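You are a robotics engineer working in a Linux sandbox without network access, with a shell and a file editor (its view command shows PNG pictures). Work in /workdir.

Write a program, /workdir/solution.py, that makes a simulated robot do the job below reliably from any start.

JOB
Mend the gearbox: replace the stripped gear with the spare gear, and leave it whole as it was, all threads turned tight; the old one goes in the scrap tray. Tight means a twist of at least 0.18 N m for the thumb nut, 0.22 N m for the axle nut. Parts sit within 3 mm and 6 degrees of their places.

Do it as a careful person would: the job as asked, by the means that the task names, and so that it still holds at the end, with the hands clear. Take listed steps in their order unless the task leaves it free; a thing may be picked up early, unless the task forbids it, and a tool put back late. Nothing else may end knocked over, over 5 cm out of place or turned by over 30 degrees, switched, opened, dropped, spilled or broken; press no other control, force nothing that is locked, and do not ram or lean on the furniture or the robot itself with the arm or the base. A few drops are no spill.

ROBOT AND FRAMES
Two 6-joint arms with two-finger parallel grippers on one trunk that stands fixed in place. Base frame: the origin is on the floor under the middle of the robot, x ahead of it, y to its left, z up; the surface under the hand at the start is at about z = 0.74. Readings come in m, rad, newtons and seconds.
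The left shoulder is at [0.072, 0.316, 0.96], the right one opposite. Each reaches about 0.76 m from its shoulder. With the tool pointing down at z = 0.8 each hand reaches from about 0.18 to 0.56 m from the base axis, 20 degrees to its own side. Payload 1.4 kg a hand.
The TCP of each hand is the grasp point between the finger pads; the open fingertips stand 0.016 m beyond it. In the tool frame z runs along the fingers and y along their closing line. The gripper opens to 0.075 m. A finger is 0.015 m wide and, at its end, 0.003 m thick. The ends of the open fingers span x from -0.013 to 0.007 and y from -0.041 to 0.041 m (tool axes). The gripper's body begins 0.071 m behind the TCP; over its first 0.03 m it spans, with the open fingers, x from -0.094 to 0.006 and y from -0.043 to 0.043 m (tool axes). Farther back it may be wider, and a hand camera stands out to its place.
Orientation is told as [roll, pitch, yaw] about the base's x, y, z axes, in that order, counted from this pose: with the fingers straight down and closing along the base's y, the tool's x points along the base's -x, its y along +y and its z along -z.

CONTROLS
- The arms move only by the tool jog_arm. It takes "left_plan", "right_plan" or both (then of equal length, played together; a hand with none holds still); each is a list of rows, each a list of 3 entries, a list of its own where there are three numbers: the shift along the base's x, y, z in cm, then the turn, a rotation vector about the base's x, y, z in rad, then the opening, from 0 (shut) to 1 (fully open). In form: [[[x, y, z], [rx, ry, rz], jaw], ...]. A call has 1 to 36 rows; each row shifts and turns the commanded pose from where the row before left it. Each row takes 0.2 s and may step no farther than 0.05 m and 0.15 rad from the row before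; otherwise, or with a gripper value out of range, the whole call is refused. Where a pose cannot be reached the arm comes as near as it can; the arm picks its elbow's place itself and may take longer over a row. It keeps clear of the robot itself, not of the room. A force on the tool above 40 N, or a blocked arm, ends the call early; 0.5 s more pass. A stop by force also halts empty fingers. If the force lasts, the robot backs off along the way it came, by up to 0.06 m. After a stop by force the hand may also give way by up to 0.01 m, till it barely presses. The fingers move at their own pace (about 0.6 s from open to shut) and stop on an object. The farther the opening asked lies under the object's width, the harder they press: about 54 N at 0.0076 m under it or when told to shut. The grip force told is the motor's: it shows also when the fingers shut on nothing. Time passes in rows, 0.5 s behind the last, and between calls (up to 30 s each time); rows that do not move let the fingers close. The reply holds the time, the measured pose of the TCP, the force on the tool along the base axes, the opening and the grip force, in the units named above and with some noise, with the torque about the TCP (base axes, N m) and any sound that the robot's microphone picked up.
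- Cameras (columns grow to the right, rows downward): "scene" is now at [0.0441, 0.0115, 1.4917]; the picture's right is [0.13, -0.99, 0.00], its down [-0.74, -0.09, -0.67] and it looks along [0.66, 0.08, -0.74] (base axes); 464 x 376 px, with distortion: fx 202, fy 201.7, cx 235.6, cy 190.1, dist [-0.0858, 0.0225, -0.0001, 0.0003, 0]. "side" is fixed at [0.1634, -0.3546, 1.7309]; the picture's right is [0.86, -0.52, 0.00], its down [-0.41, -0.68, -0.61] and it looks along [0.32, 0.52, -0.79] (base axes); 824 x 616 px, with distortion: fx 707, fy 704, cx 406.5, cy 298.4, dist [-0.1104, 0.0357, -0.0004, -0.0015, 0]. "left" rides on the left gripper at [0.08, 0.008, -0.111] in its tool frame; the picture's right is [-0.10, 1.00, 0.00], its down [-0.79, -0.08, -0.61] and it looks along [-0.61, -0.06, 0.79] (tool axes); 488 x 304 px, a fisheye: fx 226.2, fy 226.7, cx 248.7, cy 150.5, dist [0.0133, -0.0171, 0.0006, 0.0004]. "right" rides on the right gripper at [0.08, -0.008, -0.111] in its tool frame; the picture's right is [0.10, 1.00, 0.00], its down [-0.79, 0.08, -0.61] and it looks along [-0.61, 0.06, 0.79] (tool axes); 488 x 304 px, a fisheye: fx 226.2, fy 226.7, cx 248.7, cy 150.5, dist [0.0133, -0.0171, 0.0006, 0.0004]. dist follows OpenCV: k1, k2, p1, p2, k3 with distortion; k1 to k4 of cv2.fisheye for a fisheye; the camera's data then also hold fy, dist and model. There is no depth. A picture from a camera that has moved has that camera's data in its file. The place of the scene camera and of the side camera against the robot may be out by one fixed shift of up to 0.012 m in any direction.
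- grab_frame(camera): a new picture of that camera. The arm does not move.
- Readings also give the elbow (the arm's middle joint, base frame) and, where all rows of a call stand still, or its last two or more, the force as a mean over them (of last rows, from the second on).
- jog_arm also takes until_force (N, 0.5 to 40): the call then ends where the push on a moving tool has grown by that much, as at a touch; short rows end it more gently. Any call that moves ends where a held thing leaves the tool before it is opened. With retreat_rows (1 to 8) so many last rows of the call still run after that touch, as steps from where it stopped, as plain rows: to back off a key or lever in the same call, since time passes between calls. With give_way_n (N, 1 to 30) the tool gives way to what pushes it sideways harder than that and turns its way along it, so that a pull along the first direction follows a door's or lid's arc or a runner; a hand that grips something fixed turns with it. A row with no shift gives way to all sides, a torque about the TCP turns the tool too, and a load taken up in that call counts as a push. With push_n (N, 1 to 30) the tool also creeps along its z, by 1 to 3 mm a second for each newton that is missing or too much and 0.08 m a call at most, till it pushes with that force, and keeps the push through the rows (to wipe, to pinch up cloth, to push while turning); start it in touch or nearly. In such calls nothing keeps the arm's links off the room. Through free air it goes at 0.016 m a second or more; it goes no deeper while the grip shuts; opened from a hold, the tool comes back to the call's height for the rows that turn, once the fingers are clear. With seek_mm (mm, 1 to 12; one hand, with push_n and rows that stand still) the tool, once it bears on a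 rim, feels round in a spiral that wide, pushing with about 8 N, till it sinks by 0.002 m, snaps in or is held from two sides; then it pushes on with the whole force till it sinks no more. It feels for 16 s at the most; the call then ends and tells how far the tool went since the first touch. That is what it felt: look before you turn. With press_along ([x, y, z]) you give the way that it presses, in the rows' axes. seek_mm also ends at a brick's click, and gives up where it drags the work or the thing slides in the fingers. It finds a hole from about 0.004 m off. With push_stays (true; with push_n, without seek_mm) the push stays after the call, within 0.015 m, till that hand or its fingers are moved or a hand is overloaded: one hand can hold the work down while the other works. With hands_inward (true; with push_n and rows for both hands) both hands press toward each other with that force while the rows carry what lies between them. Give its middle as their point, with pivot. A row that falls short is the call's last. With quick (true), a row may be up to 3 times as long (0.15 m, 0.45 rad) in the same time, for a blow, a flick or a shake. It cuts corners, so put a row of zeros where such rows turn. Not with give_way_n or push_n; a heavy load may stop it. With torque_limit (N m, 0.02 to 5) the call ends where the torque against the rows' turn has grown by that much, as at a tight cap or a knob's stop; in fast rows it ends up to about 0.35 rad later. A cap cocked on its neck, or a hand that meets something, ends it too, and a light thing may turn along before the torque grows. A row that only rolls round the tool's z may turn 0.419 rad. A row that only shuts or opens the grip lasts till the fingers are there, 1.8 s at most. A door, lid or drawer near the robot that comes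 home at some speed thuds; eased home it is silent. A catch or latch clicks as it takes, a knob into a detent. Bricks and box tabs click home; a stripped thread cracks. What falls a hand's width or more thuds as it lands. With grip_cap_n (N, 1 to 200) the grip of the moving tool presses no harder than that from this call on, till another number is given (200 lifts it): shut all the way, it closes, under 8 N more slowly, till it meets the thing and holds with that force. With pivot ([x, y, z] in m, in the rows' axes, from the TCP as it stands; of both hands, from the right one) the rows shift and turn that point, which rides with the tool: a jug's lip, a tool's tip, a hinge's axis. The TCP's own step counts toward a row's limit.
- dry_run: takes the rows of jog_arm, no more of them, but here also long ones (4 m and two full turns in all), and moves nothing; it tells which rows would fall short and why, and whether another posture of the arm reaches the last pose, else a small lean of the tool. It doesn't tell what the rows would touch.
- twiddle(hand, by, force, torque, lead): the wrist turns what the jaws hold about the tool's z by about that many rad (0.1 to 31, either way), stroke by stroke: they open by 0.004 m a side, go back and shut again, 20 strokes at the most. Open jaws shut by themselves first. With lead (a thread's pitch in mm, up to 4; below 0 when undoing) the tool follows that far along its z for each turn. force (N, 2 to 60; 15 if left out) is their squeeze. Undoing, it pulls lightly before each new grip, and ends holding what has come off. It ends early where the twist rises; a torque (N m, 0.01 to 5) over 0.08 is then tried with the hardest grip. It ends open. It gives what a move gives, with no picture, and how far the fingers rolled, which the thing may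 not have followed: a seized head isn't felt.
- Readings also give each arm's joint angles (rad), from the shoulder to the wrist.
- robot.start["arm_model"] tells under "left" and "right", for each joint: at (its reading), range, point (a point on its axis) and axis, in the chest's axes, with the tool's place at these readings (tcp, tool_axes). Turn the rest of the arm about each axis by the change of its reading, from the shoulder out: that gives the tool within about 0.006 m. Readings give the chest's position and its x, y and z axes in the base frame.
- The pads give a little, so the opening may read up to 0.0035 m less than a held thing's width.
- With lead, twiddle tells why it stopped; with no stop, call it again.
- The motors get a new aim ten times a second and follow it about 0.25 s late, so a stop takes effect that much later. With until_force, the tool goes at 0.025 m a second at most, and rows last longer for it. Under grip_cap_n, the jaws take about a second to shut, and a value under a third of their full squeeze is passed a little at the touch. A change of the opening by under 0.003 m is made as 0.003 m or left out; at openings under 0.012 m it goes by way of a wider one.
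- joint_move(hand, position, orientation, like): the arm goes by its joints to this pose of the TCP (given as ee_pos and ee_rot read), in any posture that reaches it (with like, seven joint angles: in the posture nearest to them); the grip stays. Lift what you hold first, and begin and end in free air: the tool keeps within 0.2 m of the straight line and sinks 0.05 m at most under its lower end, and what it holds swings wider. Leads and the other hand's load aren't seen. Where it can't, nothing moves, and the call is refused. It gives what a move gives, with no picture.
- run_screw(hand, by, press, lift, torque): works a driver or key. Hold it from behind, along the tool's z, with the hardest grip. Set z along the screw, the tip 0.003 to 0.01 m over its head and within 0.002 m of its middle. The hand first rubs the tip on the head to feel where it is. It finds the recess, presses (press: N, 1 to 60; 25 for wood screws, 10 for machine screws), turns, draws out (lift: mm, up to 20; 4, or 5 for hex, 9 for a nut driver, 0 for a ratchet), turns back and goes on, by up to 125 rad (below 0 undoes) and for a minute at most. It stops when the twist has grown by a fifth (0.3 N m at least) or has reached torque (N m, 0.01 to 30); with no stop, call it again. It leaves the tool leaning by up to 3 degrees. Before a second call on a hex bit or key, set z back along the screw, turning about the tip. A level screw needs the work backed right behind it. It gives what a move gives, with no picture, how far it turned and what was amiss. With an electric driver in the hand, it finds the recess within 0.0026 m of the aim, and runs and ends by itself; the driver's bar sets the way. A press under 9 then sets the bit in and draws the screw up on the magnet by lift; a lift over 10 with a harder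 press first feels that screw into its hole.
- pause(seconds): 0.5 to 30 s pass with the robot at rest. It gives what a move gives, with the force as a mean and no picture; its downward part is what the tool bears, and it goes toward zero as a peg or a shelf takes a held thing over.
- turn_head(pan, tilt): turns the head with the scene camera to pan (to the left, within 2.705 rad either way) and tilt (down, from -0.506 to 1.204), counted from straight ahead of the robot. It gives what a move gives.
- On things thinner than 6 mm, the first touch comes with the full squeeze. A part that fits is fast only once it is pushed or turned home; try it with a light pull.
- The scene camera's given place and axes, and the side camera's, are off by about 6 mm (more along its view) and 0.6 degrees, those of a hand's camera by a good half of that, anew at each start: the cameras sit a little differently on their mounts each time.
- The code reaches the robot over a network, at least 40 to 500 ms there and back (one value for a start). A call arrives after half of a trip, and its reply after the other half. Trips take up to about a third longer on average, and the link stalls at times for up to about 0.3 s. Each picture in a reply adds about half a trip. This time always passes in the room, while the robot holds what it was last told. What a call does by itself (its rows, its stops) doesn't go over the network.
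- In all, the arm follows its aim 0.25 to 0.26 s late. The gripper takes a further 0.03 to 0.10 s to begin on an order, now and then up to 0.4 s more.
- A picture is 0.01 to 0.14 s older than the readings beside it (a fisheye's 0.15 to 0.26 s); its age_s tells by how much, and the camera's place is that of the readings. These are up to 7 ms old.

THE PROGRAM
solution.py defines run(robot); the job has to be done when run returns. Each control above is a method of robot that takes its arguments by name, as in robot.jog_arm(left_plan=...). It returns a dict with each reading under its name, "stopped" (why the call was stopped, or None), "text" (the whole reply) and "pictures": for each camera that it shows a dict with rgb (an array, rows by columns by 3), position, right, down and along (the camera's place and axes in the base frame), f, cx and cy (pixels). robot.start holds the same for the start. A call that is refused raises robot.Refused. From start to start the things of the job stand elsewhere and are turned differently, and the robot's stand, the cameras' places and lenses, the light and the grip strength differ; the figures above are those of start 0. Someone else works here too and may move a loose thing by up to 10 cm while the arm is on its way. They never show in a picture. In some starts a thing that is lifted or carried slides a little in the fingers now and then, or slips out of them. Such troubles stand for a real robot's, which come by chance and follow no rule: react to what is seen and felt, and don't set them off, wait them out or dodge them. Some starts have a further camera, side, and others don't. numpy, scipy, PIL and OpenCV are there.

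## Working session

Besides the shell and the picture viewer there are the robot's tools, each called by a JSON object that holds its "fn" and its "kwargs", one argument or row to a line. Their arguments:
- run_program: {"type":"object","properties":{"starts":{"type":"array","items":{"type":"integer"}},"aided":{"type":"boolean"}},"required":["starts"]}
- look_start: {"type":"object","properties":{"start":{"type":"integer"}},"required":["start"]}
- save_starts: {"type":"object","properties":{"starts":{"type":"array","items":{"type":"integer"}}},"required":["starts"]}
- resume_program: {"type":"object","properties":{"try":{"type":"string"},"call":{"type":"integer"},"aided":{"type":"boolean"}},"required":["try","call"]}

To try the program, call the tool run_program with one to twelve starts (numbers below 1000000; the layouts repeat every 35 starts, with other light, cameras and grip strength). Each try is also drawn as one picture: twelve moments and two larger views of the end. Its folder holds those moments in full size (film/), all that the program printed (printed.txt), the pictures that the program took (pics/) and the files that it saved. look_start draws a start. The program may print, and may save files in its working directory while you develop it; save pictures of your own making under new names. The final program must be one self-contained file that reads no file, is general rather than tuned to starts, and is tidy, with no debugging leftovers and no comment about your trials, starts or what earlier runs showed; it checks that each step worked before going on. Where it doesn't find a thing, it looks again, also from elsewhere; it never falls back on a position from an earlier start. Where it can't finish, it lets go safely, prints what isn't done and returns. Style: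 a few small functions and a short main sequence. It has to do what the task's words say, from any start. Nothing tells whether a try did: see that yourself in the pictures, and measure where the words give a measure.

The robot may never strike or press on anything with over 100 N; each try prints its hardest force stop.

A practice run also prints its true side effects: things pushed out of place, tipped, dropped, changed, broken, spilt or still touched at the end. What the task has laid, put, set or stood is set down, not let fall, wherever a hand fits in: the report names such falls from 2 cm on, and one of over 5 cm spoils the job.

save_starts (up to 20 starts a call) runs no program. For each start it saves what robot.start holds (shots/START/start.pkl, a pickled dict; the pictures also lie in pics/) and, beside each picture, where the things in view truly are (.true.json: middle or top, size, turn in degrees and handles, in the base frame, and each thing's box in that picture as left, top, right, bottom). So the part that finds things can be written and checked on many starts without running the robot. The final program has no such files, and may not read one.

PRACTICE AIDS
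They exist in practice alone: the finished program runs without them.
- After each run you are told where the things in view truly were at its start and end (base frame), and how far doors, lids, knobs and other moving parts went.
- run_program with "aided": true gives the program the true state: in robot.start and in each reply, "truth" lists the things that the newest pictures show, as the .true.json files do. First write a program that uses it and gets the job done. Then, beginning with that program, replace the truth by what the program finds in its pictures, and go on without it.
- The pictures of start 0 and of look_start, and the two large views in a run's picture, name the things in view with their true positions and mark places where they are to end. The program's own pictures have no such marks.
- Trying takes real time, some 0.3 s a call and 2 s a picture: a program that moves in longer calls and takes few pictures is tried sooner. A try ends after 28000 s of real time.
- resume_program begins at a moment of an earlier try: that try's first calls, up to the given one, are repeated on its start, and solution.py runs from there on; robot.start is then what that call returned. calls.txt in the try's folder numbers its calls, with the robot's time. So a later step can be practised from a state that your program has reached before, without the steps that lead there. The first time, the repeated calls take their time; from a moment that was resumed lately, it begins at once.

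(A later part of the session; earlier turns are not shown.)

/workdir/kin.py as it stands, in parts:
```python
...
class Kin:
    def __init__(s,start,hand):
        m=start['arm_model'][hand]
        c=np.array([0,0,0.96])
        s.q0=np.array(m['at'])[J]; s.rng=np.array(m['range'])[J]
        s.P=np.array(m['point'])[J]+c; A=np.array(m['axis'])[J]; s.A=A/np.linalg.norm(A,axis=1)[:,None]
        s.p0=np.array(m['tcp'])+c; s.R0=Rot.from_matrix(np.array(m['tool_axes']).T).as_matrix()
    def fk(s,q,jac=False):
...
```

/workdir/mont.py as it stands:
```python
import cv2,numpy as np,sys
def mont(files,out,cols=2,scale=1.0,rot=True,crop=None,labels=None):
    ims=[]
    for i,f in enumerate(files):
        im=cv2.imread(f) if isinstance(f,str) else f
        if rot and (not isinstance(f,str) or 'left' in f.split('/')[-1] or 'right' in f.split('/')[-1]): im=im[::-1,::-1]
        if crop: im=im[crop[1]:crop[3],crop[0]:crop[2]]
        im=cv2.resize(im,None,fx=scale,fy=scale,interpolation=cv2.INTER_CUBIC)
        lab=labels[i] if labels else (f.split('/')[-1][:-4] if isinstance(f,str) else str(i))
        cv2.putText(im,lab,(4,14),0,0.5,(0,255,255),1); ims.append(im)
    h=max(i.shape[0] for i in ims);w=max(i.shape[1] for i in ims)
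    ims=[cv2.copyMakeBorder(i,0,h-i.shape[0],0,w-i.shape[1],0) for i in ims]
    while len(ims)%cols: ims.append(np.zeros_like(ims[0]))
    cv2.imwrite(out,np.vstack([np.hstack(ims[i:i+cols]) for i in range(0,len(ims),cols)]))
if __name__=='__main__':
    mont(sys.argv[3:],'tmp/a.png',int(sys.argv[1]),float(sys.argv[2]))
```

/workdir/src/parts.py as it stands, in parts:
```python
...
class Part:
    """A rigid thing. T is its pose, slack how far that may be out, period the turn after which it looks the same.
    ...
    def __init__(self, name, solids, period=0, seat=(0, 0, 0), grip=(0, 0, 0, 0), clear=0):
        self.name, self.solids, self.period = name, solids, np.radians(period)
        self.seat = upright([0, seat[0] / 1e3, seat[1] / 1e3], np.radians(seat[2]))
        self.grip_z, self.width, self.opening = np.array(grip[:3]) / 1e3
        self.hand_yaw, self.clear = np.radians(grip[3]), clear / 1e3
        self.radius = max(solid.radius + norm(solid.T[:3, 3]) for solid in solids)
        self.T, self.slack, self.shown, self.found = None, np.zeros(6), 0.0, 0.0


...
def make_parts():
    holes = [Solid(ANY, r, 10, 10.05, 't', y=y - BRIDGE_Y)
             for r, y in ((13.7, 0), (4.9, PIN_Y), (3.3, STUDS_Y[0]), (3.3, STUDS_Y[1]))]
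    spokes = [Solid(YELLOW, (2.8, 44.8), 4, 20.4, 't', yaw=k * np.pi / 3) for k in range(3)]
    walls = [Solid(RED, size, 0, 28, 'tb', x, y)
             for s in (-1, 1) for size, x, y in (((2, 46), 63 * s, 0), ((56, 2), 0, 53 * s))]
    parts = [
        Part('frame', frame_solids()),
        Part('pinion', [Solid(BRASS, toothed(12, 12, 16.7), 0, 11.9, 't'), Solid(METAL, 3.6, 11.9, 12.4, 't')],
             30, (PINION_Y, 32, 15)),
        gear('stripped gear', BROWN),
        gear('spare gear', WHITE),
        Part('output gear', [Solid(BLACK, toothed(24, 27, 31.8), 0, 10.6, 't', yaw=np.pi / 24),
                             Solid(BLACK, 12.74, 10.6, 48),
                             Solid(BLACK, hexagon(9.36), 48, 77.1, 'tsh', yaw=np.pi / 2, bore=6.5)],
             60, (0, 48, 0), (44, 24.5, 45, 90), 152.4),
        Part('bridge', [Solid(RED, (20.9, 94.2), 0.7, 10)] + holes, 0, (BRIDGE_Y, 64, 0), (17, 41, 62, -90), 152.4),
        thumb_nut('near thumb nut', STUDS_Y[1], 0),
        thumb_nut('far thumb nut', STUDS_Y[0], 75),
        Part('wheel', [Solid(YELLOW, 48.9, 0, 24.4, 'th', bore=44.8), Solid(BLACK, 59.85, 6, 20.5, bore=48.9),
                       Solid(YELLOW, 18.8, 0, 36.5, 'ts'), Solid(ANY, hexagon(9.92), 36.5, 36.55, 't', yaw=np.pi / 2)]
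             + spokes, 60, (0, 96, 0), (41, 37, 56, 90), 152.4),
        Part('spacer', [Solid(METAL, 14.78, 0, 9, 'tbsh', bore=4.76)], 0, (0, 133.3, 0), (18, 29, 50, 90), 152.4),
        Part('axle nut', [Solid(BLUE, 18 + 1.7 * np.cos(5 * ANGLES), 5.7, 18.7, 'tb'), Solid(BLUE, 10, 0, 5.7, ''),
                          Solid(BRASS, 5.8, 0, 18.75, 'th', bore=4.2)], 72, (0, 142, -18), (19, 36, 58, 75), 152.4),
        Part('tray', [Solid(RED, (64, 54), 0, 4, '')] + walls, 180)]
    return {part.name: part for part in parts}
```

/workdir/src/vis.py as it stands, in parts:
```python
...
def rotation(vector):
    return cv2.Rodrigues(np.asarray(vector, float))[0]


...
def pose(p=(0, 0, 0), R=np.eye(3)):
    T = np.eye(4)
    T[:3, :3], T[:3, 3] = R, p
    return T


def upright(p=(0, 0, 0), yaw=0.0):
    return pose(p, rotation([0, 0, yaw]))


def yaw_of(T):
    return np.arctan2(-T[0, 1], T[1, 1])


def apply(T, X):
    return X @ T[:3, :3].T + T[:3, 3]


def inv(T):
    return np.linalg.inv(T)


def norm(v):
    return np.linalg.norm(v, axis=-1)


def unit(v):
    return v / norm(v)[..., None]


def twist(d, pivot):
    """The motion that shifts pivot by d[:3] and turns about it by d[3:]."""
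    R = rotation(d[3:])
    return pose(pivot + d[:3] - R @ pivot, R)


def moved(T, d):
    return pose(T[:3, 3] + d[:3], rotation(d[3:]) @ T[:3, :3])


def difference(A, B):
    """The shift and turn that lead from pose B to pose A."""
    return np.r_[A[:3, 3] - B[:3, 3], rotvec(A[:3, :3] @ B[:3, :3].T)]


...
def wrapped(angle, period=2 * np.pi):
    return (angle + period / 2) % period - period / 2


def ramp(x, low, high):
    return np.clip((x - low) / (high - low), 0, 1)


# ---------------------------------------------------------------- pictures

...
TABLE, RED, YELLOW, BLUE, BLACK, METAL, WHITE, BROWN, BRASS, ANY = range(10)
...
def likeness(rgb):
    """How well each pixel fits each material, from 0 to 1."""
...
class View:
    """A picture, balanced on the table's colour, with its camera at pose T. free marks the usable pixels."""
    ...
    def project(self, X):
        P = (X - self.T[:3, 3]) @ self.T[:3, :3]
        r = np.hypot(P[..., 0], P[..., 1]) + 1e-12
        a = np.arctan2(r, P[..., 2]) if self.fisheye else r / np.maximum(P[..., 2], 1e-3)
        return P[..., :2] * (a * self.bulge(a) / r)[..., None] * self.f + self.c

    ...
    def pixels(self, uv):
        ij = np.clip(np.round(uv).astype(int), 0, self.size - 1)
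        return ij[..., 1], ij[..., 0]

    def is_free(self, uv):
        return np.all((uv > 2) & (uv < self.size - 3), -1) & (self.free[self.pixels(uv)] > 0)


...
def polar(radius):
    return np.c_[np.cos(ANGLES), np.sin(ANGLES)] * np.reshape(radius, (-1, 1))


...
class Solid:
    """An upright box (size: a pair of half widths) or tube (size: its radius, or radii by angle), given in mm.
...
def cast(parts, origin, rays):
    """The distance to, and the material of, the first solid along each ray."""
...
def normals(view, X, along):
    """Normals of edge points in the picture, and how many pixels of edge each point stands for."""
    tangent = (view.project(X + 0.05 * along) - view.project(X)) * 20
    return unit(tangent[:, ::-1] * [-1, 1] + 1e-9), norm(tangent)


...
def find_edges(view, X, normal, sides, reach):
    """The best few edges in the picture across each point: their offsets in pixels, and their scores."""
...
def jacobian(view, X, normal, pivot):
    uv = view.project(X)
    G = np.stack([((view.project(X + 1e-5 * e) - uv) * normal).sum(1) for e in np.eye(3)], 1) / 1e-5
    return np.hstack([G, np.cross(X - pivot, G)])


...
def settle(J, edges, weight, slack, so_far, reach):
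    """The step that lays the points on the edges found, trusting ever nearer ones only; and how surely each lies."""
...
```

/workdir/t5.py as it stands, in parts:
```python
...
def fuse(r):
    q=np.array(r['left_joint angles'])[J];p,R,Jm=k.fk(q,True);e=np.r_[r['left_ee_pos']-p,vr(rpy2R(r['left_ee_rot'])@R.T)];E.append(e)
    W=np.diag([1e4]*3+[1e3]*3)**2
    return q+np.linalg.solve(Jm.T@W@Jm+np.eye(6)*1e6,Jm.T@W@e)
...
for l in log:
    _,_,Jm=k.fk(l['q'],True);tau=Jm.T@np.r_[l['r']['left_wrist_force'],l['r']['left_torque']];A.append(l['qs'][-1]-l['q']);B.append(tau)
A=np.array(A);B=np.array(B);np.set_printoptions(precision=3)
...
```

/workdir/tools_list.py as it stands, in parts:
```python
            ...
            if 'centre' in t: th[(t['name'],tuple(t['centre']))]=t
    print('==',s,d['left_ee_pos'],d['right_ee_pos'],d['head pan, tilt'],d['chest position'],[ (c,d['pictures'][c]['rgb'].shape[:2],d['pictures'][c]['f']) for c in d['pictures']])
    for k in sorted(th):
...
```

View /workdir/tmp/a.png

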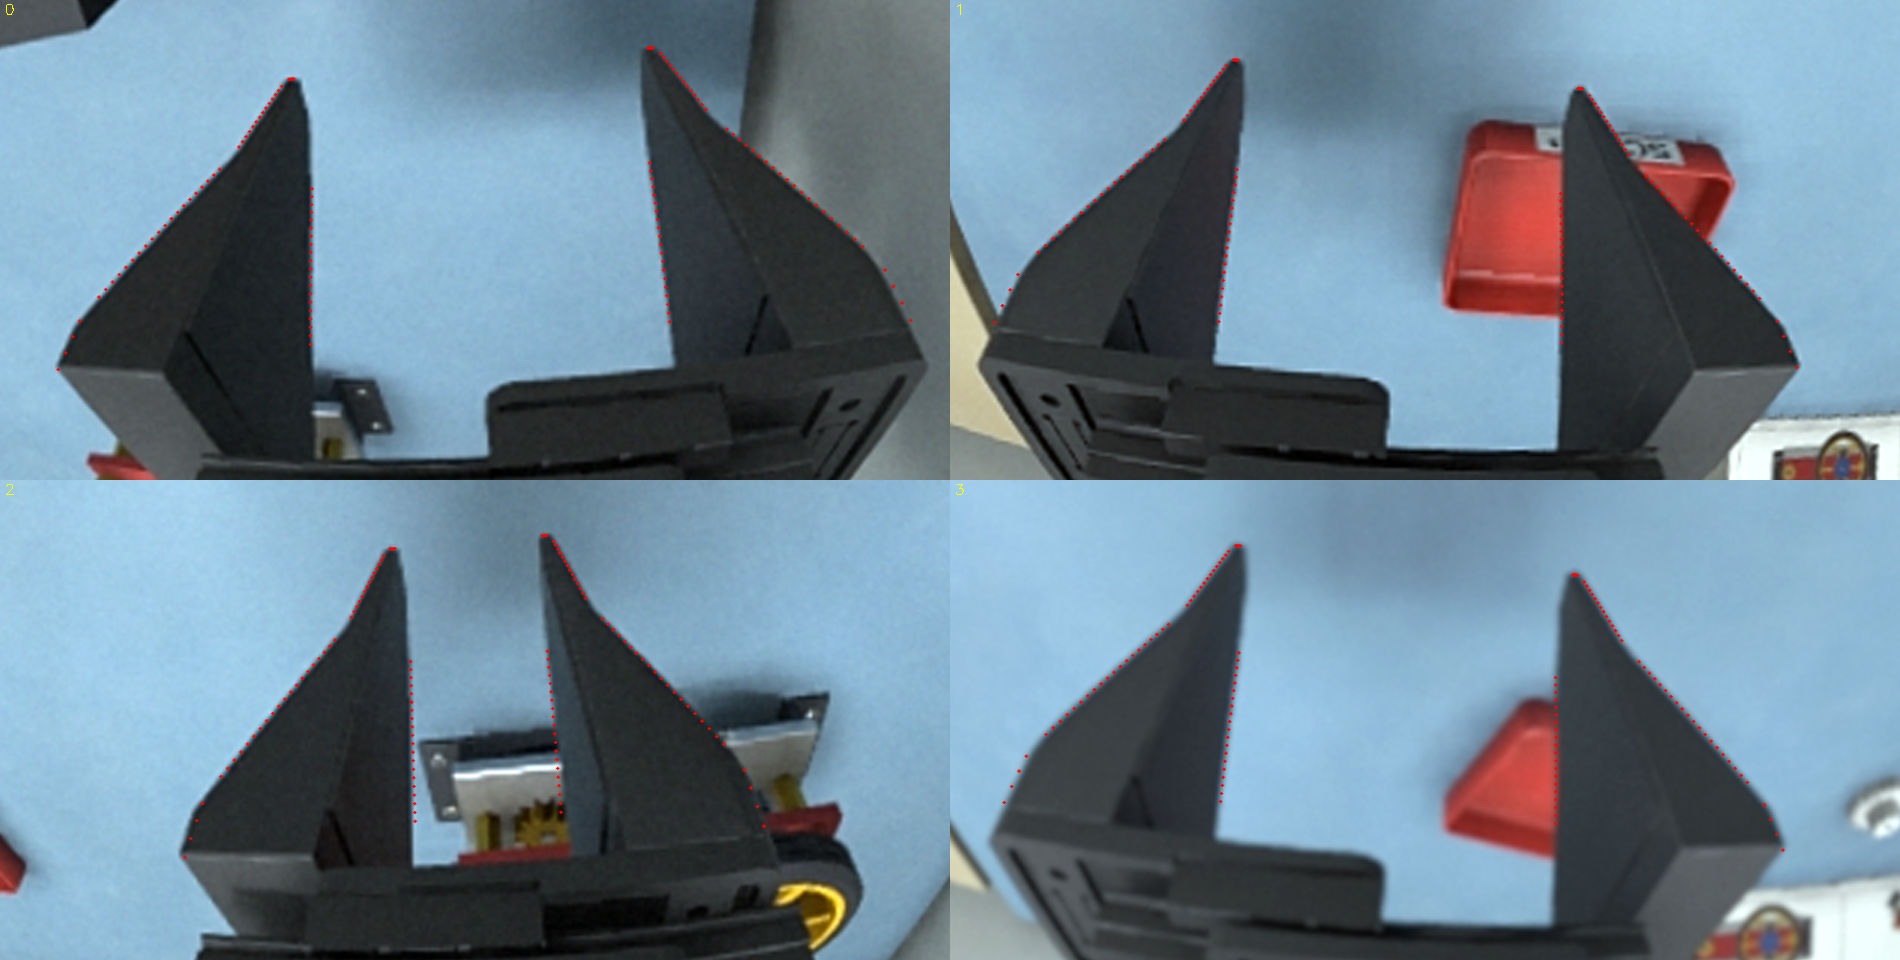

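```bash
cd /workdir; python - <<'E'
s=open('src/parts.py').read()
a=s.index("    walls = [Solid");b=s.index("    parts = [")
s=s[:a]+"    rounded = (np.abs(polar(1) / [65, 55]) ** 11).sum(1) ** (-1 / 11)\n"+s[b:]
s=s.replace("Part('tray', [Solid(RED, (64, 54), 0, 4, '')] + walls, 180)]","Part('tray', [Solid(RED, rounded, 0, 28)], 180)]")
open('src/parts.py','w').write(s)
E
cat > src/arm.py <<'E'
from parts import *


# ---------------------------------------------------------------- the arms

DOWN = np.diag([-1., 1., -1.])
JOINTS = [0, 1, 3, 4, 5, 6]
LAG = np.array([[9.5, 28, 11, 19, 16, 12], [9.5, 36, 17, 19, 16.5, 13]]) / 1e3  # by friction, going up and down
MOUNTS = {'left': pose([.0805, .0078, -.1105], rotation([-.4966, -.5473, 1.6017])),
          'right': pose([.0806, -.0080, -.1115], rotation([-.5335, -.4835, 1.4155]))}
FINGER = np.array([[7.5, 2.26, 13.3], [7.5, 6.93, -13.2], [7.5, 23.1, -52.2],  # the front face's outer edge
                   [-45.6, 0, -45], [-7.25, 0, 16], [7.5, 0, 13.3]]) / 1e3
OPEN = 0.075


class Failed(Exception):
    """A step that could not be done."""


def hand_pose(p, yaw, lean=0.0):
    """The tool at p, turned by yaw, its fingers leaning away from the camera by lean."""
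    return pose(p, rotation([0, 0, yaw]) @ rotation([0, -lean, 0]) @ DOWN)


def lean_of(T):
    return np.arctan2(T[2, 0], -T[2, 2])


def on_finger(points, sign, opening):
    return (points + [0, opening / 2, 0]) * [1, sign, 1]


def hand_points(opening):
    """Points on the underside of the fingers, the gripper's body and its camera, in the tool's frame."""
    levels = np.array([[-9, 3, 16], [-26, 7, -13], [-50, 23, -52], [-62, 23, -71]]) / 1e3
    levels = np.vstack([np.linspace(a, b, 5) for a, b in zip(levels, levels[1:])])
    finger = np.array([[x, y, z] for back, outer, z in levels for x in np.linspace(back, .0075, 7) for y in (0, outer)])
    grid = lambda x, y, z: np.stack(np.meshgrid(x, y, z), -1).reshape(-1, 3) / 1e3
    return np.vstack([on_finger(finger, 1, opening), on_finger(finger, -1, opening),
                      grid(np.linspace(-94, 7, 11), np.linspace(-46, 46, 10), [-71]),
                      grid(np.linspace(15, 98, 9), [-22, -11, 0, 11, 22], [-100])])


class Chain:
    """Kinematics of one arm."""

    def __init__(self, start, side):
        m, chest = start['arm_model'][side], np.array(start['chest position'])
        self.zero, self.limits = np.array(m['at'])[JOINTS], np.array(m['range'])[JOINTS]
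        self.points, self.axes = np.array(m['point'])[JOINTS] + chest, unit(np.array(m['axis'])[JOINTS])
        self.tool = pose(m['tcp'] + chest, Rot.from_matrix(np.array(m['tool_axes']).T).as_matrix())

    def forward(self, q):
        """The tool's pose and the Jacobian."""
        T, points, axes = np.eye(4), [], []
        for point, axis, angle in zip(self.points, self.axes, q - self.zero):
            points.append(apply(T, point))
            axes.append(T[:3, :3] @ axis)
            R = rotation(axis * angle)
            T = T @ pose(point - R @ point, R)
        T, axes = T @ self.tool, np.array(axes)
        return T, np.vstack([np.cross(axes, T[:3, 3] - points).T, axes.T])

    def inverse(self, T, q, margin=0.03):
        """Joint angles near q that come closest to T, its place before its turn, and how far they miss it."""
        weight = np.array([1, 1, 1, .05, .05, .05])
        low, high = self.limits[:, 0] + margin, self.limits[:, 1] - margin
        low[2] = max(low[2], 0.3)
        q = np.clip(q, low, high)
        for _ in range(40):
            here, J = self.forward(q)
            error, J = difference(T, here) * weight, J * weight[:, None]
            step = np.linalg.solve(J.T @ J + 1e-6 * np.eye(6), J.T @ error)
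            J[:, ((q <= low) & (step < 0)) | ((q >= high) & (step > 0))] = 0
            step = np.linalg.solve(J.T @ J + 1e-6 * np.eye(6), J.T @ error)
            if np.abs(step).max() < 1e-5:
                break
            q = np.clip(q + step * min(1, 0.3 / np.abs(step).max()), low, high)
        return q, norm(error)

    def bearing(self, p):
        x, y = p[:2] - self.points[0, :2]
        return np.arctan2(y, x)

    def reaches(self, T):
        """Whether the tool can stand at T with room to spare in every joint."""
        bearing = self.bearing(T[:3, 3])
        guess = np.array([-bearing, 0.7, 1.4, 1.0, 1.57, wrapped(yaw_of(T) - bearing)])
        q, miss = self.inverse(T, guess, 0.1)
        return miss < 2e-4 and q[2] > 0.45


class Arm:
    """One arm. Its poses are true ones: the readings, corrected by what its camera last showed."""

    def __init__(self, robot, side):
        self.robot, self.side, self.chain = robot, side, Chain(robot.start, side)
        self.mount, self.error = MOUNTS[side], np.zeros(6)
        self.opening, self.rows = OPEN, []
        self.read(robot.start)
        self.aim = self.reading

    def read(self, reply):
        get = lambda name: np.array(reply[f'{self.side}_{name}'])
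        self.stopped = reply['stopped'] or ('out of reach' if 'out of reach' in reply['text'] else None)
        self.width, self.force, self.torque = float(get('width')), get('wrist_force'), get('torque')
        read = pose(get('ee_pos'), Rot.from_euler('xyz', get('ee_rot')).as_matrix() @ DOWN)
        q = get('joint angles')[JOINTS]
        T, J = self.chain.forward(q)
        JW = J.T * [100, 100, 100, 1, 1, 1]
        self.q = q + np.linalg.solve(JW @ J + np.eye(6), JW @ difference(read, T))
        self.reading = pose(read[:3, 3], self.chain.forward(self.q)[0][:3, :3])

    def heading(self, T):
        return np.kron(np.eye(2), rotation([0, 0, self.chain.bearing(T[:3, 3])]))

    @property
    def tool(self):
        return moved(self.reading, self.heading(self.reading) @ self.error)

    def correct(self, tool):
        self.error = self.heading(tool).T @ difference(tool, self.reading)

    def as_read(self, T):
        return moved(T, -self.heading(T) @ self.error)

    def picture(self):
        return View(self.robot.grab_frame(camera=self.side)['pictures'][self.side])

    def view(self):
        """A picture from the hand, with the gripper itself marked as not free."""
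        view, tool = self.picture(), self.tool
        view.T = tool @ self.mount
        root = np.array([[7.5, 24, -52], [7.5, 25, -66], [-70, 24, -70], [-70, 0, -70], [7.5, 0, -66]]) / 1e3
        tip = FINGER[[0, 1, 4, 5]] + [0, 0, 0.001]
        patches = [on_finger(patch, sign, self.width) for sign in (-1, 1)
                   for patch in (np.vstack([tip, [-.026, 0, -.013]]), np.vstack([FINGER[1:5], root]))]
        patches.append(np.array([[x, y * (0.045 + 0.3 * self.width), z] for y in np.linspace(-1, 1, 7)
                                 for x, z in ((0.008, -0.058), (0.008, -0.13))]))
        for patch in patches:
            hull = cv2.convexHull(np.round(view.project(apply(tool, patch))).astype(np.int32))
            cv2.fillPoly(view.free, [hull], 0)
            cv2.polylines(view.free, [hull], True, 0, 3)
        return view

    def calibrate(self):
        """Find how the camera sits on the hand, from the outlines of the open fingers against the table."""
        view, so_far = self.picture(), np.zeros(6)
        spans = [(0, 1, .1, .9, 14), (1, 2, .1, .9, 20), (3, 4, .25, .85, 20), (5, 0, .2, .8, 4)]
        points = np.vstack([FINGER[a] + np.linspace(t0, t1, n)[:, None] * (FINGER[b] - FINGER[a])
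                            for a, b, t0, t1, n in spans])
        along = np.vstack([np.tile(unit(FINGER[b] - FINGER[a]) / 500, (n, 1)) for a, b, _, _, n in spans])
        X = np.vstack([on_finger(points, sign, OPEN) for sign in (1, -1)])
        along = np.vstack([along * [sign, 1, sign] for sign in (1, -1)])
        view.T, sides = MOUNTS[self.side], np.tile([[TABLE], [BLACK]], len(X))
        for reach in (10, 4, 2):
            normal = normals(view, X, along)[0]
            step, sure = settle(-jacobian(view, X, normal, view.T[:3, 3]), find_edges(view, X, normal, sides, reach),
                                2.0, np.repeat([0.0025, 0.006], 3), so_far, reach)
            so_far += step
            view.T = moved(view.T, step)
        self.mount = view.T
        return min(half.mean() for half in np.split(sure, 2))

    def resync(self):
        """Put the command where the arm is."""
        self.aim = self.reading
        angles = Rot.from_matrix(self.aim[:3, :3] @ DOWN).as_euler('xyz')
        self.read(self.robot.joint_move(hand=self.side, position=self.aim[:3, 3].tolist(), orientation=angles.tolist()))

    def queue(self, aims):
        """Add rows that run through these commanded poses."""
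        for T in aims:
            d = difference(T, self.aim)
            n = int(max(norm(d[:3]) / 0.045, norm(d[3:]) / 0.145)) + 1
            self.rows += [[(d[:3] * 100 / n).tolist(), (d[3:] / n).tolist(), float(self.opening / OPEN)]] * n
            self.aim = T

    def play(self, aims=(), **options):
        """Run the queued rows, then these commanded poses; True unless the call was stopped."""
        self.queue(aims)
        rows, self.rows = self.rows, []
        for i in range(0, len(rows), 36):
            self.read(self.robot.jog_arm(**{self.side + '_plan': rows[i:i + 36]}, **options))
            if self.stopped:
                return False
        return True

    def leading(self, path):
        """Commands for a path of joint angles, each joint led by as much as its friction makes it lag."""
        path = np.array([self.q] + list(path))
        ahead = path[np.minimum(np.arange(1, len(path)) + 1, len(path) - 1)] - path[:-1]
        way, aims = np.zeros(6), []
        for q, step in zip(path[1:], ahead):
            way = np.where(np.abs(step) > 1e-5, np.sign(step), way) * (np.ptp(path, axis=0) > 0.002)
            lead = q + way * np.where(way > 0, *LAG)
            aims.append(self.chain.forward(np.clip(lead, *(self.chain.limits.T + [[0.003], [-0.003]])))[0])
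        return aims

    def follow(self, path, rest=2, **options):
        aims = self.leading(path)
        return self.play(aims + aims[-1:] * rest, **options)

    def joints(self, poses):
        path = [self.q]
        for T in poses:
            path.append(self.chain.inverse(self.as_read(T), path[-1])[0])
        return path[1:]

    def eased(self, poses, speed):
        """A pose for each row on the way through these, gently starting and ending."""
        poses = [self.tool] + list(poses)
        steps = [difference(b, a) for a, b in zip(poses, poses[1:])]
        time = np.cumsum([0] + [max(norm(d[:3]) / speed, norm(d[3:]) / 0.13) + 1e-6 for d in steps])
        s = np.linspace(0, 1, int(1.5 * time[-1]) + 3)[1:]
        index = np.interp(s * s * (3 - 2 * s) * time[-1], time, range(len(time))) * (1 - 1e-9)
        return [moved(poses[int(k)], steps[int(k)] * (k % 1)) for k in index]

    def go(self, *poses, speed=0.03, **options):
        return self.follow(self.joints(self.eased(poses, speed)), **options)

    def nudge(self, shift):
        """A small level shift of the TCP by the wrist alone, whose joints move finest."""
        step = np.zeros(6)
        step[3:5] = np.linalg.solve(self.chain.forward(self.q)[1][:2, 3:5], shift[:2])
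        self.follow([self.q + step * s for s in (0.5, 1)])

    def grip(self, opening, **options):
        self.opening = opening
        self.play([self.aim] * 2, **options)
E
cat > tmp/tcal.py <<'E'
import sys;sys.path.insert(0,'/workdir/src')
from arm import *
import pickle
np.set_printoptions(precision=1,suppress=True,linewidth=200)
Mn,E=pickle.load(open('/workdir/mounts.pkl','rb'))
class R:
    def __init__(s,st): s.start=st
    def grab_frame(s,camera): return s.start
for s in range(35):
    st=pickle.load(open(f'/workdir/shots/{s}/start.pkl','rb'));out=[]
    for side in('left','right'):
        a=Arm(R(st),side);q=a.calibrate();ref=twist(E[(s,side)],Mn[side][:3,3])@Mn[side]
        out+=[round(q,2),difference(a.mount@inv(ref),np.eye(4))*1e3]
    print(s,*out)
E
python tmp/tcal.py
```

```text
0 0.74 [ 0.4 -0.1 -0.5 -4.6 -2.9 -4. ] 0.62 [ 0.   0.1  0.   5.3 -1.4  4.3]
1 0.71 [-0.  -0.1 -0.1 -1.9 -3.4 -1.9] 0.74 [ 0.   0.1  0.2  5.6 -0.1  5.1]
2 0.62 [-0.1 -0.1  0.4 -2.3  0.6 -2.1] 0.76 [ 0.1  0.1 -0.1  4.6 -1.6  3.4]
3 0.84 [-0.  -0.1  0.2 -3.3 -1.8 -3.6] 0.73 [-0.   0.1  0.2  8.  -5.   4.1]
4 0.33 [ 0.  -0.1  0.2 -4.9  0.2 -4.8] 0.75 [-0.1  0.1  0.4  5.7 -0.   6. ]
5 0.7 [-0.  -0.1  0.1 -3.7  0.4 -3.2] 0.78 [-0.   0.1  0.2  7.6 -3.7  5. ]
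6 0.3 [ 0.1 -0.2 -0.1 -4.2 -1.3 -4.7] 0.91 [ 0.   0.1  0.1  6.2 -0.8  5.5]
7 0.79 [ 0.  -0.1 -0.2 -3.1 -3.6 -2. ] 0.91 [-0.   0.1  0.1  2.5 -0.1  2.3]
8 0.3 [ 0.3 -0.2 -0.2 -3.9  1.2 -2.3] 0.75 [ 0.1  0.1  0.   6.1 -0.7  5.4]
9 0.47 [ 0.1 -0.1  0.2 -2.8  3.  -3.7] 0.65 [ 0.   0.1  0.   6.1 -2.9  5.2]
10 0.73 [-0.  -0.1  0.1 -1.7 -1.4 -2.4] 0.73 [-0.   0.1  0.2  9.  -6.2  4.7]
11 0.34 [ 0.  -0.   0.1 -5.1 -2.9 -2.1] 0.82 [-0.   0.1  0.2  6.1 -2.3  4.5]
12 0.34 [ 0.3 -0.4  0.3 -6.1  4.5 -9.4] 0.52 [ 0.   0.2 -0.   6.  -2.2  5.7]
13 0.35 [ 0.2 -0.2 -0.  -5.4 -1.5 -3.9] 0.5 [-0.1  0.1  0.3  7.2 -1.8  6.1]
14 0.42 [ 0.1 -0.1 -0.2 -5.1 -0.3 -6.1] 0.59 [-0.   0.1  0.2  6.7 -0.8  5.3]
15 0.21 [ 0.1 -0.2 -0.1 -3.9  0.5 -4. ] 0.6 [ 0.   0.2  0.   7.3 -2.7  7.2]
16 0.66 [ 0.1 -0.1 -0.2 -5.6 -0.5 -5.6] 0.53 [ 0.   0.1  0.1  7.  -3.2  4.9]
17 0.29 [ 0.  -0.1 -0.1 -4.  -1.6 -4. ] 0.65 [ 0.   0.1  0.1  5.  -0.5  4.9]
18 0.71 [ 0.  -0.1  0.1 -3.4 -0.7 -2.9] 0.82 [-0.   0.1  0.1  4.3 -1.1  4. ]
19 0.46 [ 0.1 -0.2 -0.1 -4.2 -0.8 -5.3] 0.51 [-0.   0.1  0.1  8.  -2.8  6.3]
20 0.63 [ 0.2 -0.1 -0.2 -3.1  0.4 -3.8] 0.83 [-0.   0.2  0.2  5.8 -0.8  6.1]
21 0.77 [-0.  -0.1  0.1 -4.2 -1.8 -5. ] 0.88 [-0.   0.1  0.2  2.6  0.4  2.3]
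22 0.56 [-0.3  0.2  1.7  1.   8.5  7.6] 0.8 [-0.   0.1  0.2  7.1 -2.9  5.3]
23 0.36 [-0.  -0.1  0.5 -3.8  1.7 -3.6] 0.73 [ 0.   0.1  0.2  9.8 -5.2  5.5]
24 0.34 [ 0.1 -0.2 -0.1 -3.8 -1.6 -5. ] 0.76 [ 0.1  0.1 -0.   5.9 -0.4  5.1]
25 0.76 [-0.  -0.1  0.1 -4.2 -0.8 -4.1] 0.64 [ 0.   0.1  0.3  9.3 -4.3  5.4]
26 0.37 [ 0.1 -0.1 -0.1 -6.1 -3.4 -3.9] 0.87 [-0.   0.2  0.1  6.2 -1.9  5.9]
27 0.32 [ 0.  -0.1  0.2 -5.3 -0.2 -4.5] 0.78 [ 0.   0.1  0.1  6.2 -0.1  6.1]
28 0.39 [ 0.1 -0.1  0.  -7.4 -4.4 -4.2] 0.82 [ 0.   0.1 -0.   6.8 -2.1  6. ]
29 0.38 [ 0.2 -0.2 -0.  -6.4 -0.5 -4.2] 0.81 [ 0.1  0.2 -0.1  6.  -2.2  6.3]
30 0.45 [ -0.7   0.5   1.  -11.8 -10.6   0.2] 0.77 [-0.1  0.1  0.4  6.4 -2.   3.6]
31 0.7 [ 0.1 -0.1  0.  -4.  -1.3 -3.9] 0.83 [-0.   0.1  0.2  6.7 -1.5  5.7]
32 0.02 [ 1.3  0.9 -1.8  1.5  2.6  2.8] 0.52 [ 0.   0.1  0.2  7.4 -2.5  4.6]
33 0.41 [ 0.  -0.1  0.1 -5.9 -1.1 -4.4] 0.83 [-0.   0.1  0.1  6.1 -1.7  6. ]
34 0.42 [-0.  -0.   0.2 -7.3 -1.  -5.2] 0.61 [ 0.1  0.1  0.   6.2 -0.8  5.2]
```

```bash
cd /workdir; cat > tmp/tcal.py <<'E'
import sys;sys.path.insert(0,'/workdir/src')
from arm import *
import pickle
np.set_printoptions(precision=1,suppress=True,linewidth=200)
Mn,E=pickle.load(open('/workdir/mounts.pkl','rb'))
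class R:
    def __init__(s,st): s.start=st
    def grab_frame(s,camera): return s.start
D={'left':[],'right':[]};G={'left':[],'right':[]}
for s in range(35):
    st=pickle.load(open(f'/workdir/shots/{s}/start.pkl','rb'));out=[]
    for side in('left','right'):
        a=Arm(R(st),side);q=a.calibrate();ref=twist(E[(s,side)],Mn[side][:3,3])@Mn[side]
        given=inv(a.reading)@View(st['pictures'][side]).T
        if q>.25: D[side].append(np.r_[difference(a.mount,MOUNTS[side]),difference(ref,MOUNTS[side]),difference(given,MOUNTS[side])]*1e3)
for k,v in D.items(): print(k,np.mean(v,0),'\n   ',np.std(v,0))
print(np.array(D['left'])[:8])
E
python tmp/tcal.py
```

```text
left [-0.4 -0.2 -0.   0.2  0.9  0.  -0.5  0.7 -0.2  4.7  1.8  3.6 -0.   0.  -0.1  0.   0.1 -0.1] 
    [2.3 1.6 2.4 3.  1.7 1.9 2.4 1.6 2.6 3.8 4.1 3.4 0.4 0.4 0.2 1.1 1.2 1. ]
right [ 0.9 -0.   0.2 -2.4  1.6 -1.2  0.6 -1.3 -0.1 -8.8  3.6 -6.4  0.1  0.  -0.  -0.1 -0.1  0.1] 
    [2.7 1.5 2.8 2.5 2.2 1.8 2.7 1.6 2.9 2.9 2.6 2.2 0.8 0.8 0.4 1.1 1.1 0.8]
[[-2.  -0.8 -0.2  1.2  2.5  1.2 -2.7  0.1  0.1  5.8  5.4  5.2 -0.1 -0.4 -0.4  1.6 -0.4  0.4]
 [-0.3 -1.  -1.6 -0.8  3.   0.3 -0.7 -0.6 -1.7  1.1  6.3  2.2  0.8  0.1  0.3  1.  -0.   0.2]
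 [ 1.1 -2.3 -4.1  2.8  2.1  1.9  1.2 -1.8 -4.4  5.   1.5  4.   0.1 -0.5 -0.2 -1.5  2.  -1.3]
 [-0.4 -0.9 -4.1 -6.9  0.7  4.2 -0.6 -0.2 -4.4 -3.6  2.5  7.7  0.4  0.5  0.1  0.6 -1.  -0.9]
 [-0.5  0.4  2.1 -0.2  0.1 -1.4 -0.6  1.4  1.9  4.8 -0.1  3.4  0.2 -0.5  0.2 -1.1  1.1  1.6]
 [-1.1 -0.4  1.  -0.6  0.   0.3 -1.1  0.3  0.9  3.1 -0.3  3.4 -0.1  0.5 -0.2  1.4  2.   1.3]
 [ 1.8  0.8 -3.1 -3.6  0.3  2.3  1.6  1.9 -3.1  0.5  1.6  7.1 -0.   0.2  0.   1.  -0.3 -0.2]
 [-3.4  0.6  4.5  0.1  1.3 -3.  -3.8  1.1  4.5  3.2  5.  -1.  -0.8 -0.1 -0.   0.1 -0.9 -0.1]]
```

```bash
cd /workdir; python - <<'E'
import sys;sys.path.insert(0,'/workdir/src')
from vis import *
import pickle,types
sys.modules['__main__'].__dict__
from mont import mont
log,views=pickle.load(open('runs/017_start0/log.pkl','rb'))
ims=[]
for r in views:
    if r['n'] in (744,754,795,823):
        v=View(r['pic']);L=v.likeness
        lg=np.log(v.rgb+6);cool=lg[...,2]-lg[...,0]
        ims+=[np.clip(v.rgb[...,::-1]*1.2,0,255).astype(np.uint8),(np.dstack([L[...,TABLE],L[...,WHITE],L[...,BLACK]])*255).astype(np.uint8),cv2.applyColorMap((ramp(cool,0,.6)*255).astype(np.uint8),cv2.COLORMAP_JET)]
mont(ims,'tmp/a.png',3,1.2)
E
```

```text
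(no output)
```

View /workdir/tmp/a.png

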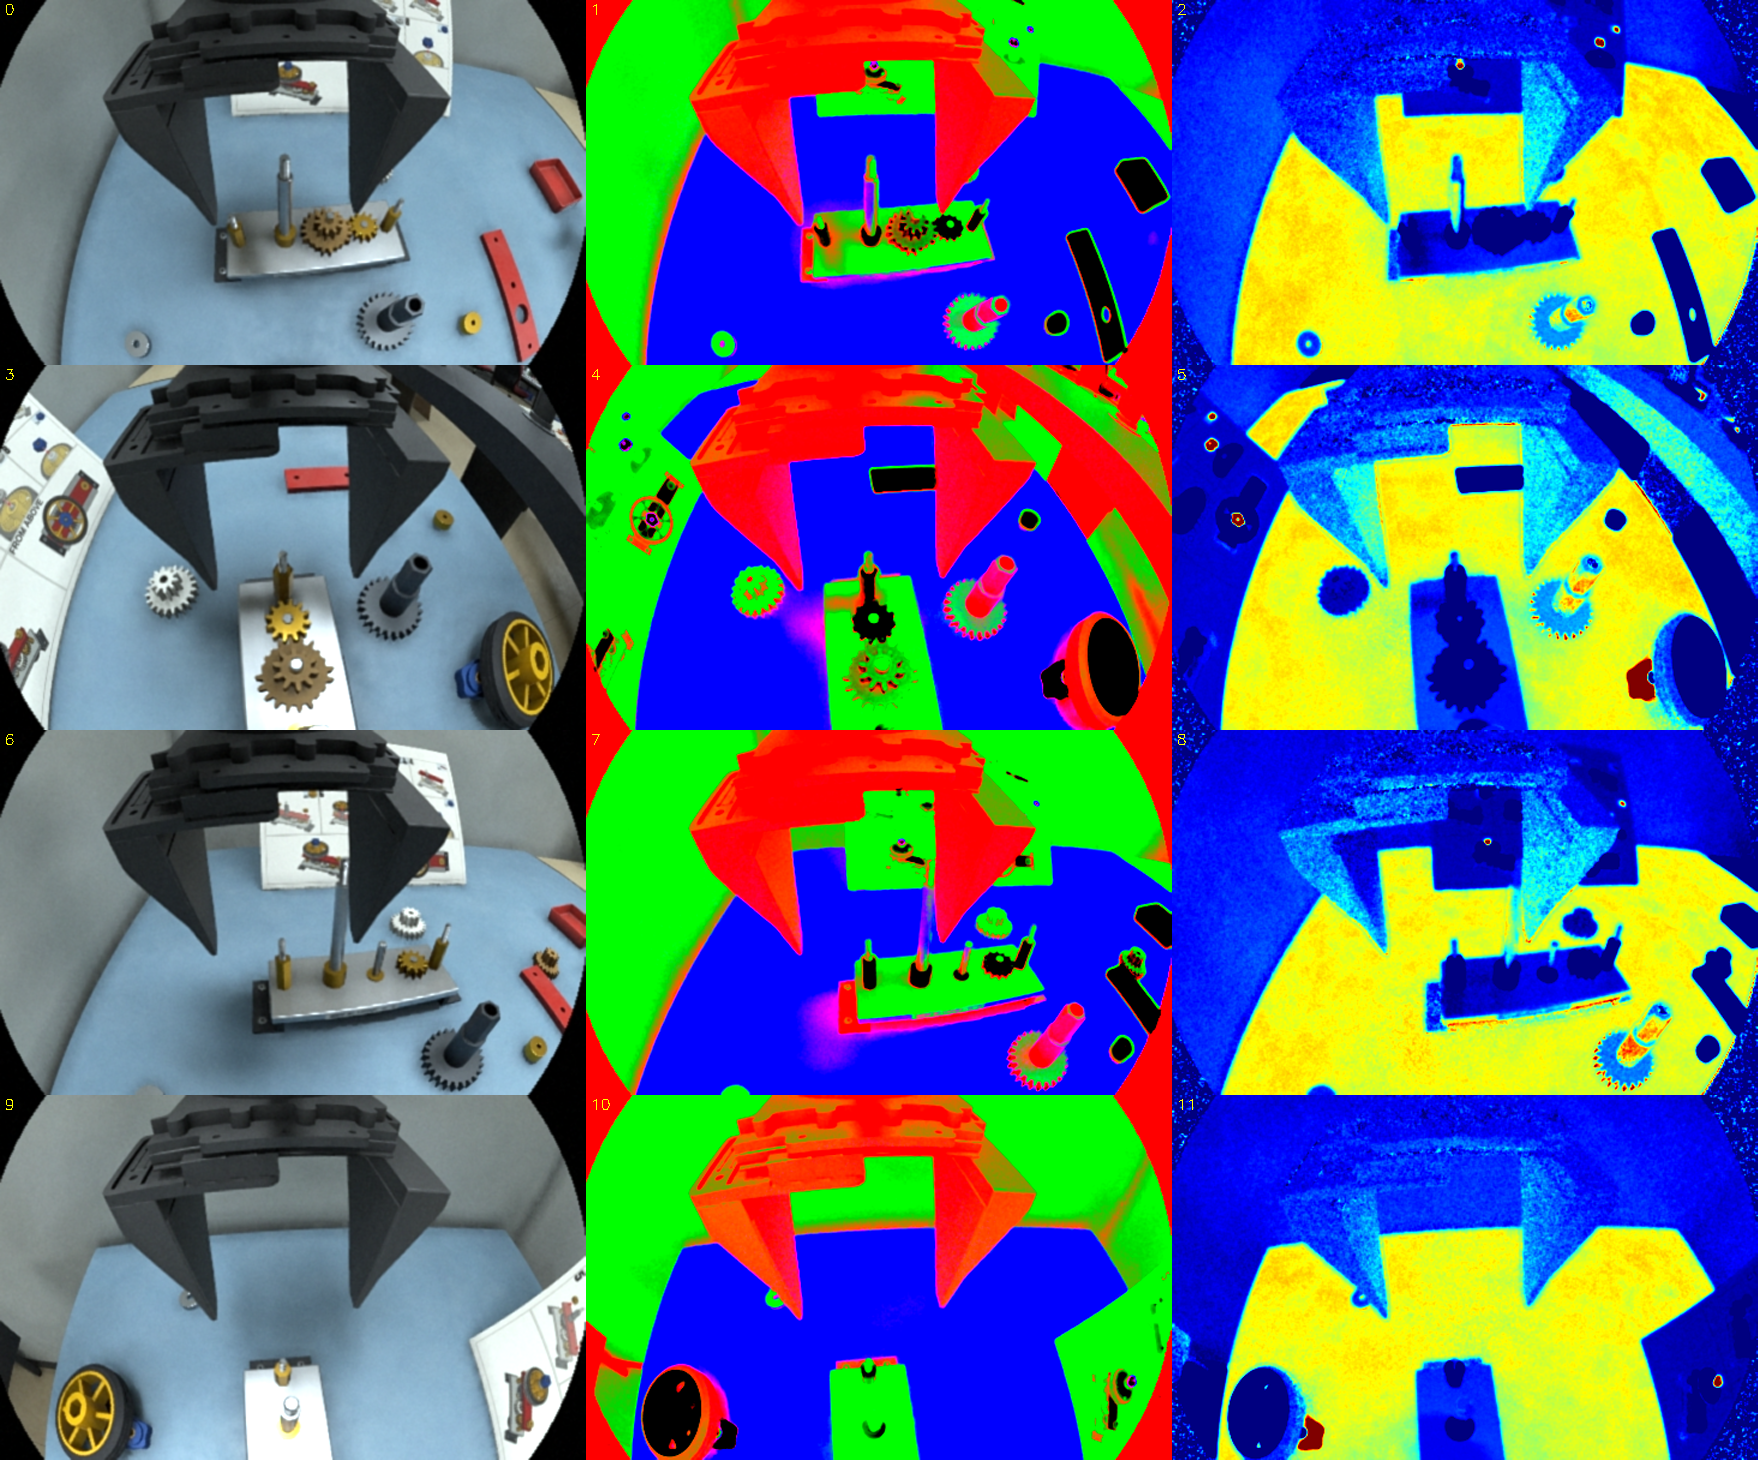

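```bash
cd /workdir; sed -i "s/\[Solid(BLACK, toothed(24, 27, 31.8)/[Solid(METAL, toothed(24, 27, 31.8)/" src/parts.py
cat >> src/vis.py <<'E'


# ---------------------------------------------------------------- finding things

def likely_poses(view, part, centre, span):
    """Upright poses on the level of centre, within span of it, at which the picture looks most like the part."""
    step, top = 0.003, part.solids[0].z[1]
    square = lambda half: np.mgrid[-int(half / step):int(half / step) + 1, -int(half / step):int(half / step) + 1] * step
    grid = np.dstack([*square(span + part.radius), 0 * square(span + part.radius)[0] + top]) + centre
    uv = view.project(grid)
    like = view.likeness[view.pixels(uv)]
    like[..., 1:] *= 1 - like[..., :1]
    like[~view.is_free(uv)] = 0.25
    x, y = square(part.radius + 0.016)
    rays, known = unit(np.c_[x.ravel(), y.ravel(), np.full(x.size, -10.)]), part.T
    mean = lambda material, where: cv2.filter2D(like[..., material], -1, where.astype(np.float32))
    grown = lambda where, n: cv2.dilate(where.astype(np.uint8), np.ones((n, n), np.uint8)) > 0
    yaws, scores = np.arange(0, np.pi if part.is_long else 0.1, np.pi / 16), []
    for yaw in yaws:
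        part.T = upright(yaw=yaw)
        material = cast([part], np.array([0, 0, 10 + top]), rays)[1].reshape(x.shape)
        inside = material != TABLE
        ring = grown(inside, 9) & ~grown(inside, 3)
        fit = sum(mean(m, material == m) for m in np.unique(material[inside])) / inside.sum()
        scores.append(fit * mean(TABLE, ring) / ring.sum())
    part.T, best = known, np.max(scores, 0).astype(np.float32)
    peaks = np.argwhere((best == cv2.dilate(best, np.ones((11, 11), np.uint8))) & (best > 0.15))
    peaks = sorted(map(tuple, peaks), key=lambda ij: -best[ij])[:4]
    return [(best[ij], upright(grid[ij] - [0, 0, top], yaws[np.argmax([s[ij] for s in scores])])) for ij in peaks]
E
python - <<'E'
s=open('/workdir/src/parts.py').read()
s=s.replace("        self.T, self.slack, self.shown","        self.is_long = norm(solids[0].outline).min() < 0.7 * self.radius and not period or period == 180\n        self.T, self.slack, self.shown")
open('/workdir/src/parts.py','w').write(s)
E
cat > tmp/tfind.py <<'E'
import sys;sys.path.insert(0,'/workdir/src')
from arm import *
import pickle,json,glob,time
np.set_printoptions(precision=0,suppress=True,linewidth=200)
P=make_parts()
print({k:p.is_long for k,p in P.items()})
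for s in range(35):
    st=pickle.load(open(f'/workdir/shots/{s}/start.pkl','rb'));th={}
    for f in glob.glob(f'/workdir/shots/{s}/pics/*.true.json'):
        for t in json.load(open(f))['things']:
            th[t['name']]=t.get('centre',t.get('top'))
    v=View(st['pictures']['scene']);out=[];t0=time.time()
    for n,tn,z in(('wheel','drive wheel',.836),('spare gear','spare gear',.74),('tray','scrap tray',.74)):
        c=likely_poses(v,P[n],np.array([.55,.1,z]),.45)
        out.append(' '.join('%.2f:%3.0f'%(q,norm(T[:2,3]-th[tn][:2])*1e3) for q,T in c[:3]).ljust(28))
    print('%2d'%s,*out,'%.1f'%(time.time()-t0),sep=' | ')
E
python tmp/tfind.py
```

```text
{'frame': True, 'pinion': False, 'stripped gear': False, 'spare gear': False, 'output gear': False, 'bridge': False, 'near thumb nut': False, 'far thumb nut': False, 'wheel': False, 'spacer': False, 'axle nut': False, 'tray': True}
 0 | 0.28: 10 0.21:763 0.21:682   | 0.93: 17 0.50:250 0.44:257   | 0.59: 13 0.59: 21 0.22:474   | 0.6
 1 | 0.32: 23 0.22:682 0.20:761   | 0.85: 19 0.50:341 0.43:332   | 0.66: 26 0.20:458            | 0.5
 2 | 0.31:  7 0.20:698 0.18:733   | 0.92: 13 0.48:272 0.46:162   | 0.59: 12 0.58: 27 0.23:464   | 0.6
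 3 | 0.31:  6 0.22:738 0.22:810   | 0.96:  5 0.50:263 0.43:388   | 0.60: 19 0.60:  9 0.23:441   | 0.6
 4 | 0.21:604 0.21:  9 0.19:603   | 0.93: 13 0.48:224 0.46:283   | 0.57: 29 0.56: 12 0.23:349   | 0.6
 5 | 0.31: 12 0.20:688 0.19:694   | 0.95:  7 0.49:362 0.46:362   | 0.56: 17 0.55: 19 0.24:356   | 0.5
 6 | 0.27: 11 0.20:591 0.20:633   | 0.93:  5 0.50:315 0.42:630   | 0.64:  8 0.64: 16 0.21:193   | 0.4
 7 | 0.30: 10 0.21:688 0.18:759   | 0.92: 10 0.49:329 0.44:408   | 0.55:  9 0.21:252            | 0.5
 8 | 0.22:580 0.21:664 0.19: 10   | 0.92:  4 0.53:597 0.52:633   | 0.60:  6 0.57: 17 0.21:325   | 0.4
 9 | 0.28: 11 0.21:574 0.21:471   | 0.93: 13 0.47:132 0.45:368   | 0.61: 15 0.20:224 0.20:216   | 0.4
10 | 0.29:  5 0.22:667 0.21:777   | 0.95:  9 0.50:229 0.44:383   | 0.70: 13 0.21:377            | 0.5
11 | 0.22:663 0.21:577 0.19:  7   | 0.95: 10 0.48:512 0.47:427   | 0.66:  4 0.21:239            | 0.5
12 | 0.21:644 0.21:710 0.20:683   | 0.94: 13 0.49:197 0.41:441   | 0.62: 11 0.61: 26 0.22:409   | 0.5
13 | 0.23:665 0.22:  7 0.21:589   | 0.93:  6 0.49:486 0.49:473   | 0.61:  9 0.22:352 0.15:355   | 0.5
14 | 0.21:662 0.20:707 0.19:680   | 0.82: 22 0.49:214 0.40:434   | 0.61: 20 0.60: 33 0.21:408   | 0.4
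15 | 0.28: 11 0.24:658 0.22:583   | 0.95: 14 0.51:179 0.45:326   | 0.63: 15 0.22:407            | 0.6
16 | 0.21:102 0.20:622 0.19:126   | 0.95: 11 0.50:246 0.49:607   | 0.70: 11 0.22:387            | 0.6
17 | 0.27:  9 0.21:592 0.21:633   | 0.96: 10 0.51:386 0.43:447   | 0.61: 22 0.60: 16 0.21:384   | 0.6
18 | 0.31:  7 0.21:686 0.21:764   | 0.94:  7 0.51:509 0.49:483   | 0.58: 12 0.22:463            | 0.6
19 | 0.22:632 0.22:709 0.19: 52   | 0.95: 10 0.50:170 0.45:550   | 0.64:  4 0.20:399            | 0.6
20 | 0.21:717 0.21:105 0.21:640   | 0.95:  3 0.51:317 0.49:459   | 0.59: 23 0.23:387            | 0.6
21 | 0.30: 18 0.22:685 0.20:760   | 0.95: 13 0.49:299 0.46:149   | 0.62: 23 0.21:282            | 0.6
22 | 0.21:114 0.21:631 0.21:716   | 0.95: 27 0.47:324 0.46:164   | 0.63: 38 0.63: 21 0.20:302   | 0.6
23 | 0.21:583 0.20: 18 0.19:119   | 0.93: 16 0.49:242 0.47:295   | 0.63: 13 0.62: 22 0.21:246   | 0.6
24 | 0.23:666 0.22: 14 0.19:151   | 0.79: 11 0.47:133 0.45:309   | 0.44: 29 0.44: 47 0.19:472   | 0.4
25 | 0.31:  4 0.21:668 0.20:796   | 0.66: 14 0.51:226 0.44:344   | 0.67: 12 0.20:394            | 0.4
26 | 0.21:  9 0.21:575 0.20:150   | 0.94: 12 0.53:453 0.52:469   | 0.56:  4 0.56: 30 0.21:414   | 0.4
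27 | 0.21:664 0.21:675 0.20: 14   | 0.95: 15 0.58:767 0.54:856   | 0.59: 29 0.22:451            | 0.4
28 | 0.21:577 0.20:615 0.20:663   | 0.94: 11 0.48:285 0.48:593   | 0.63: 18 0.21:374            | 0.5
29 | 0.23:665 0.21:  6 0.19:153   | 0.95:  5 0.50:164 0.47:481   | 0.57: 26 0.22:446            | 0.5
30 | 0.20:708 0.20:627 0.19: 52   | 0.94: 13 0.51:524 0.50:306   | 0.64: 17 0.21:334            | 0.5
31 | 0.20:697 0.20: 23 0.19:733   | 0.94: 17 0.49:326 0.43:371   | 0.58:  3 0.58: 24 0.21:287   | 0.5
32 | 0.22:637 0.21:100 0.20:717   | 0.94: 15 0.50:443 0.47:358   | 0.61: 19 0.22:371            | 0.4
33 | 0.21:738 0.21:614 0.19:647   | 0.51:347 0.51:337 0.42:191   | 0.56: 24 0.22:496            | 0.5
34 | 0.22:725 0.21:614 0.18: 78   | 0.89: 12 0.47:358 0.47:457   | 0.59: 22 0.21:424            | 0.4
```

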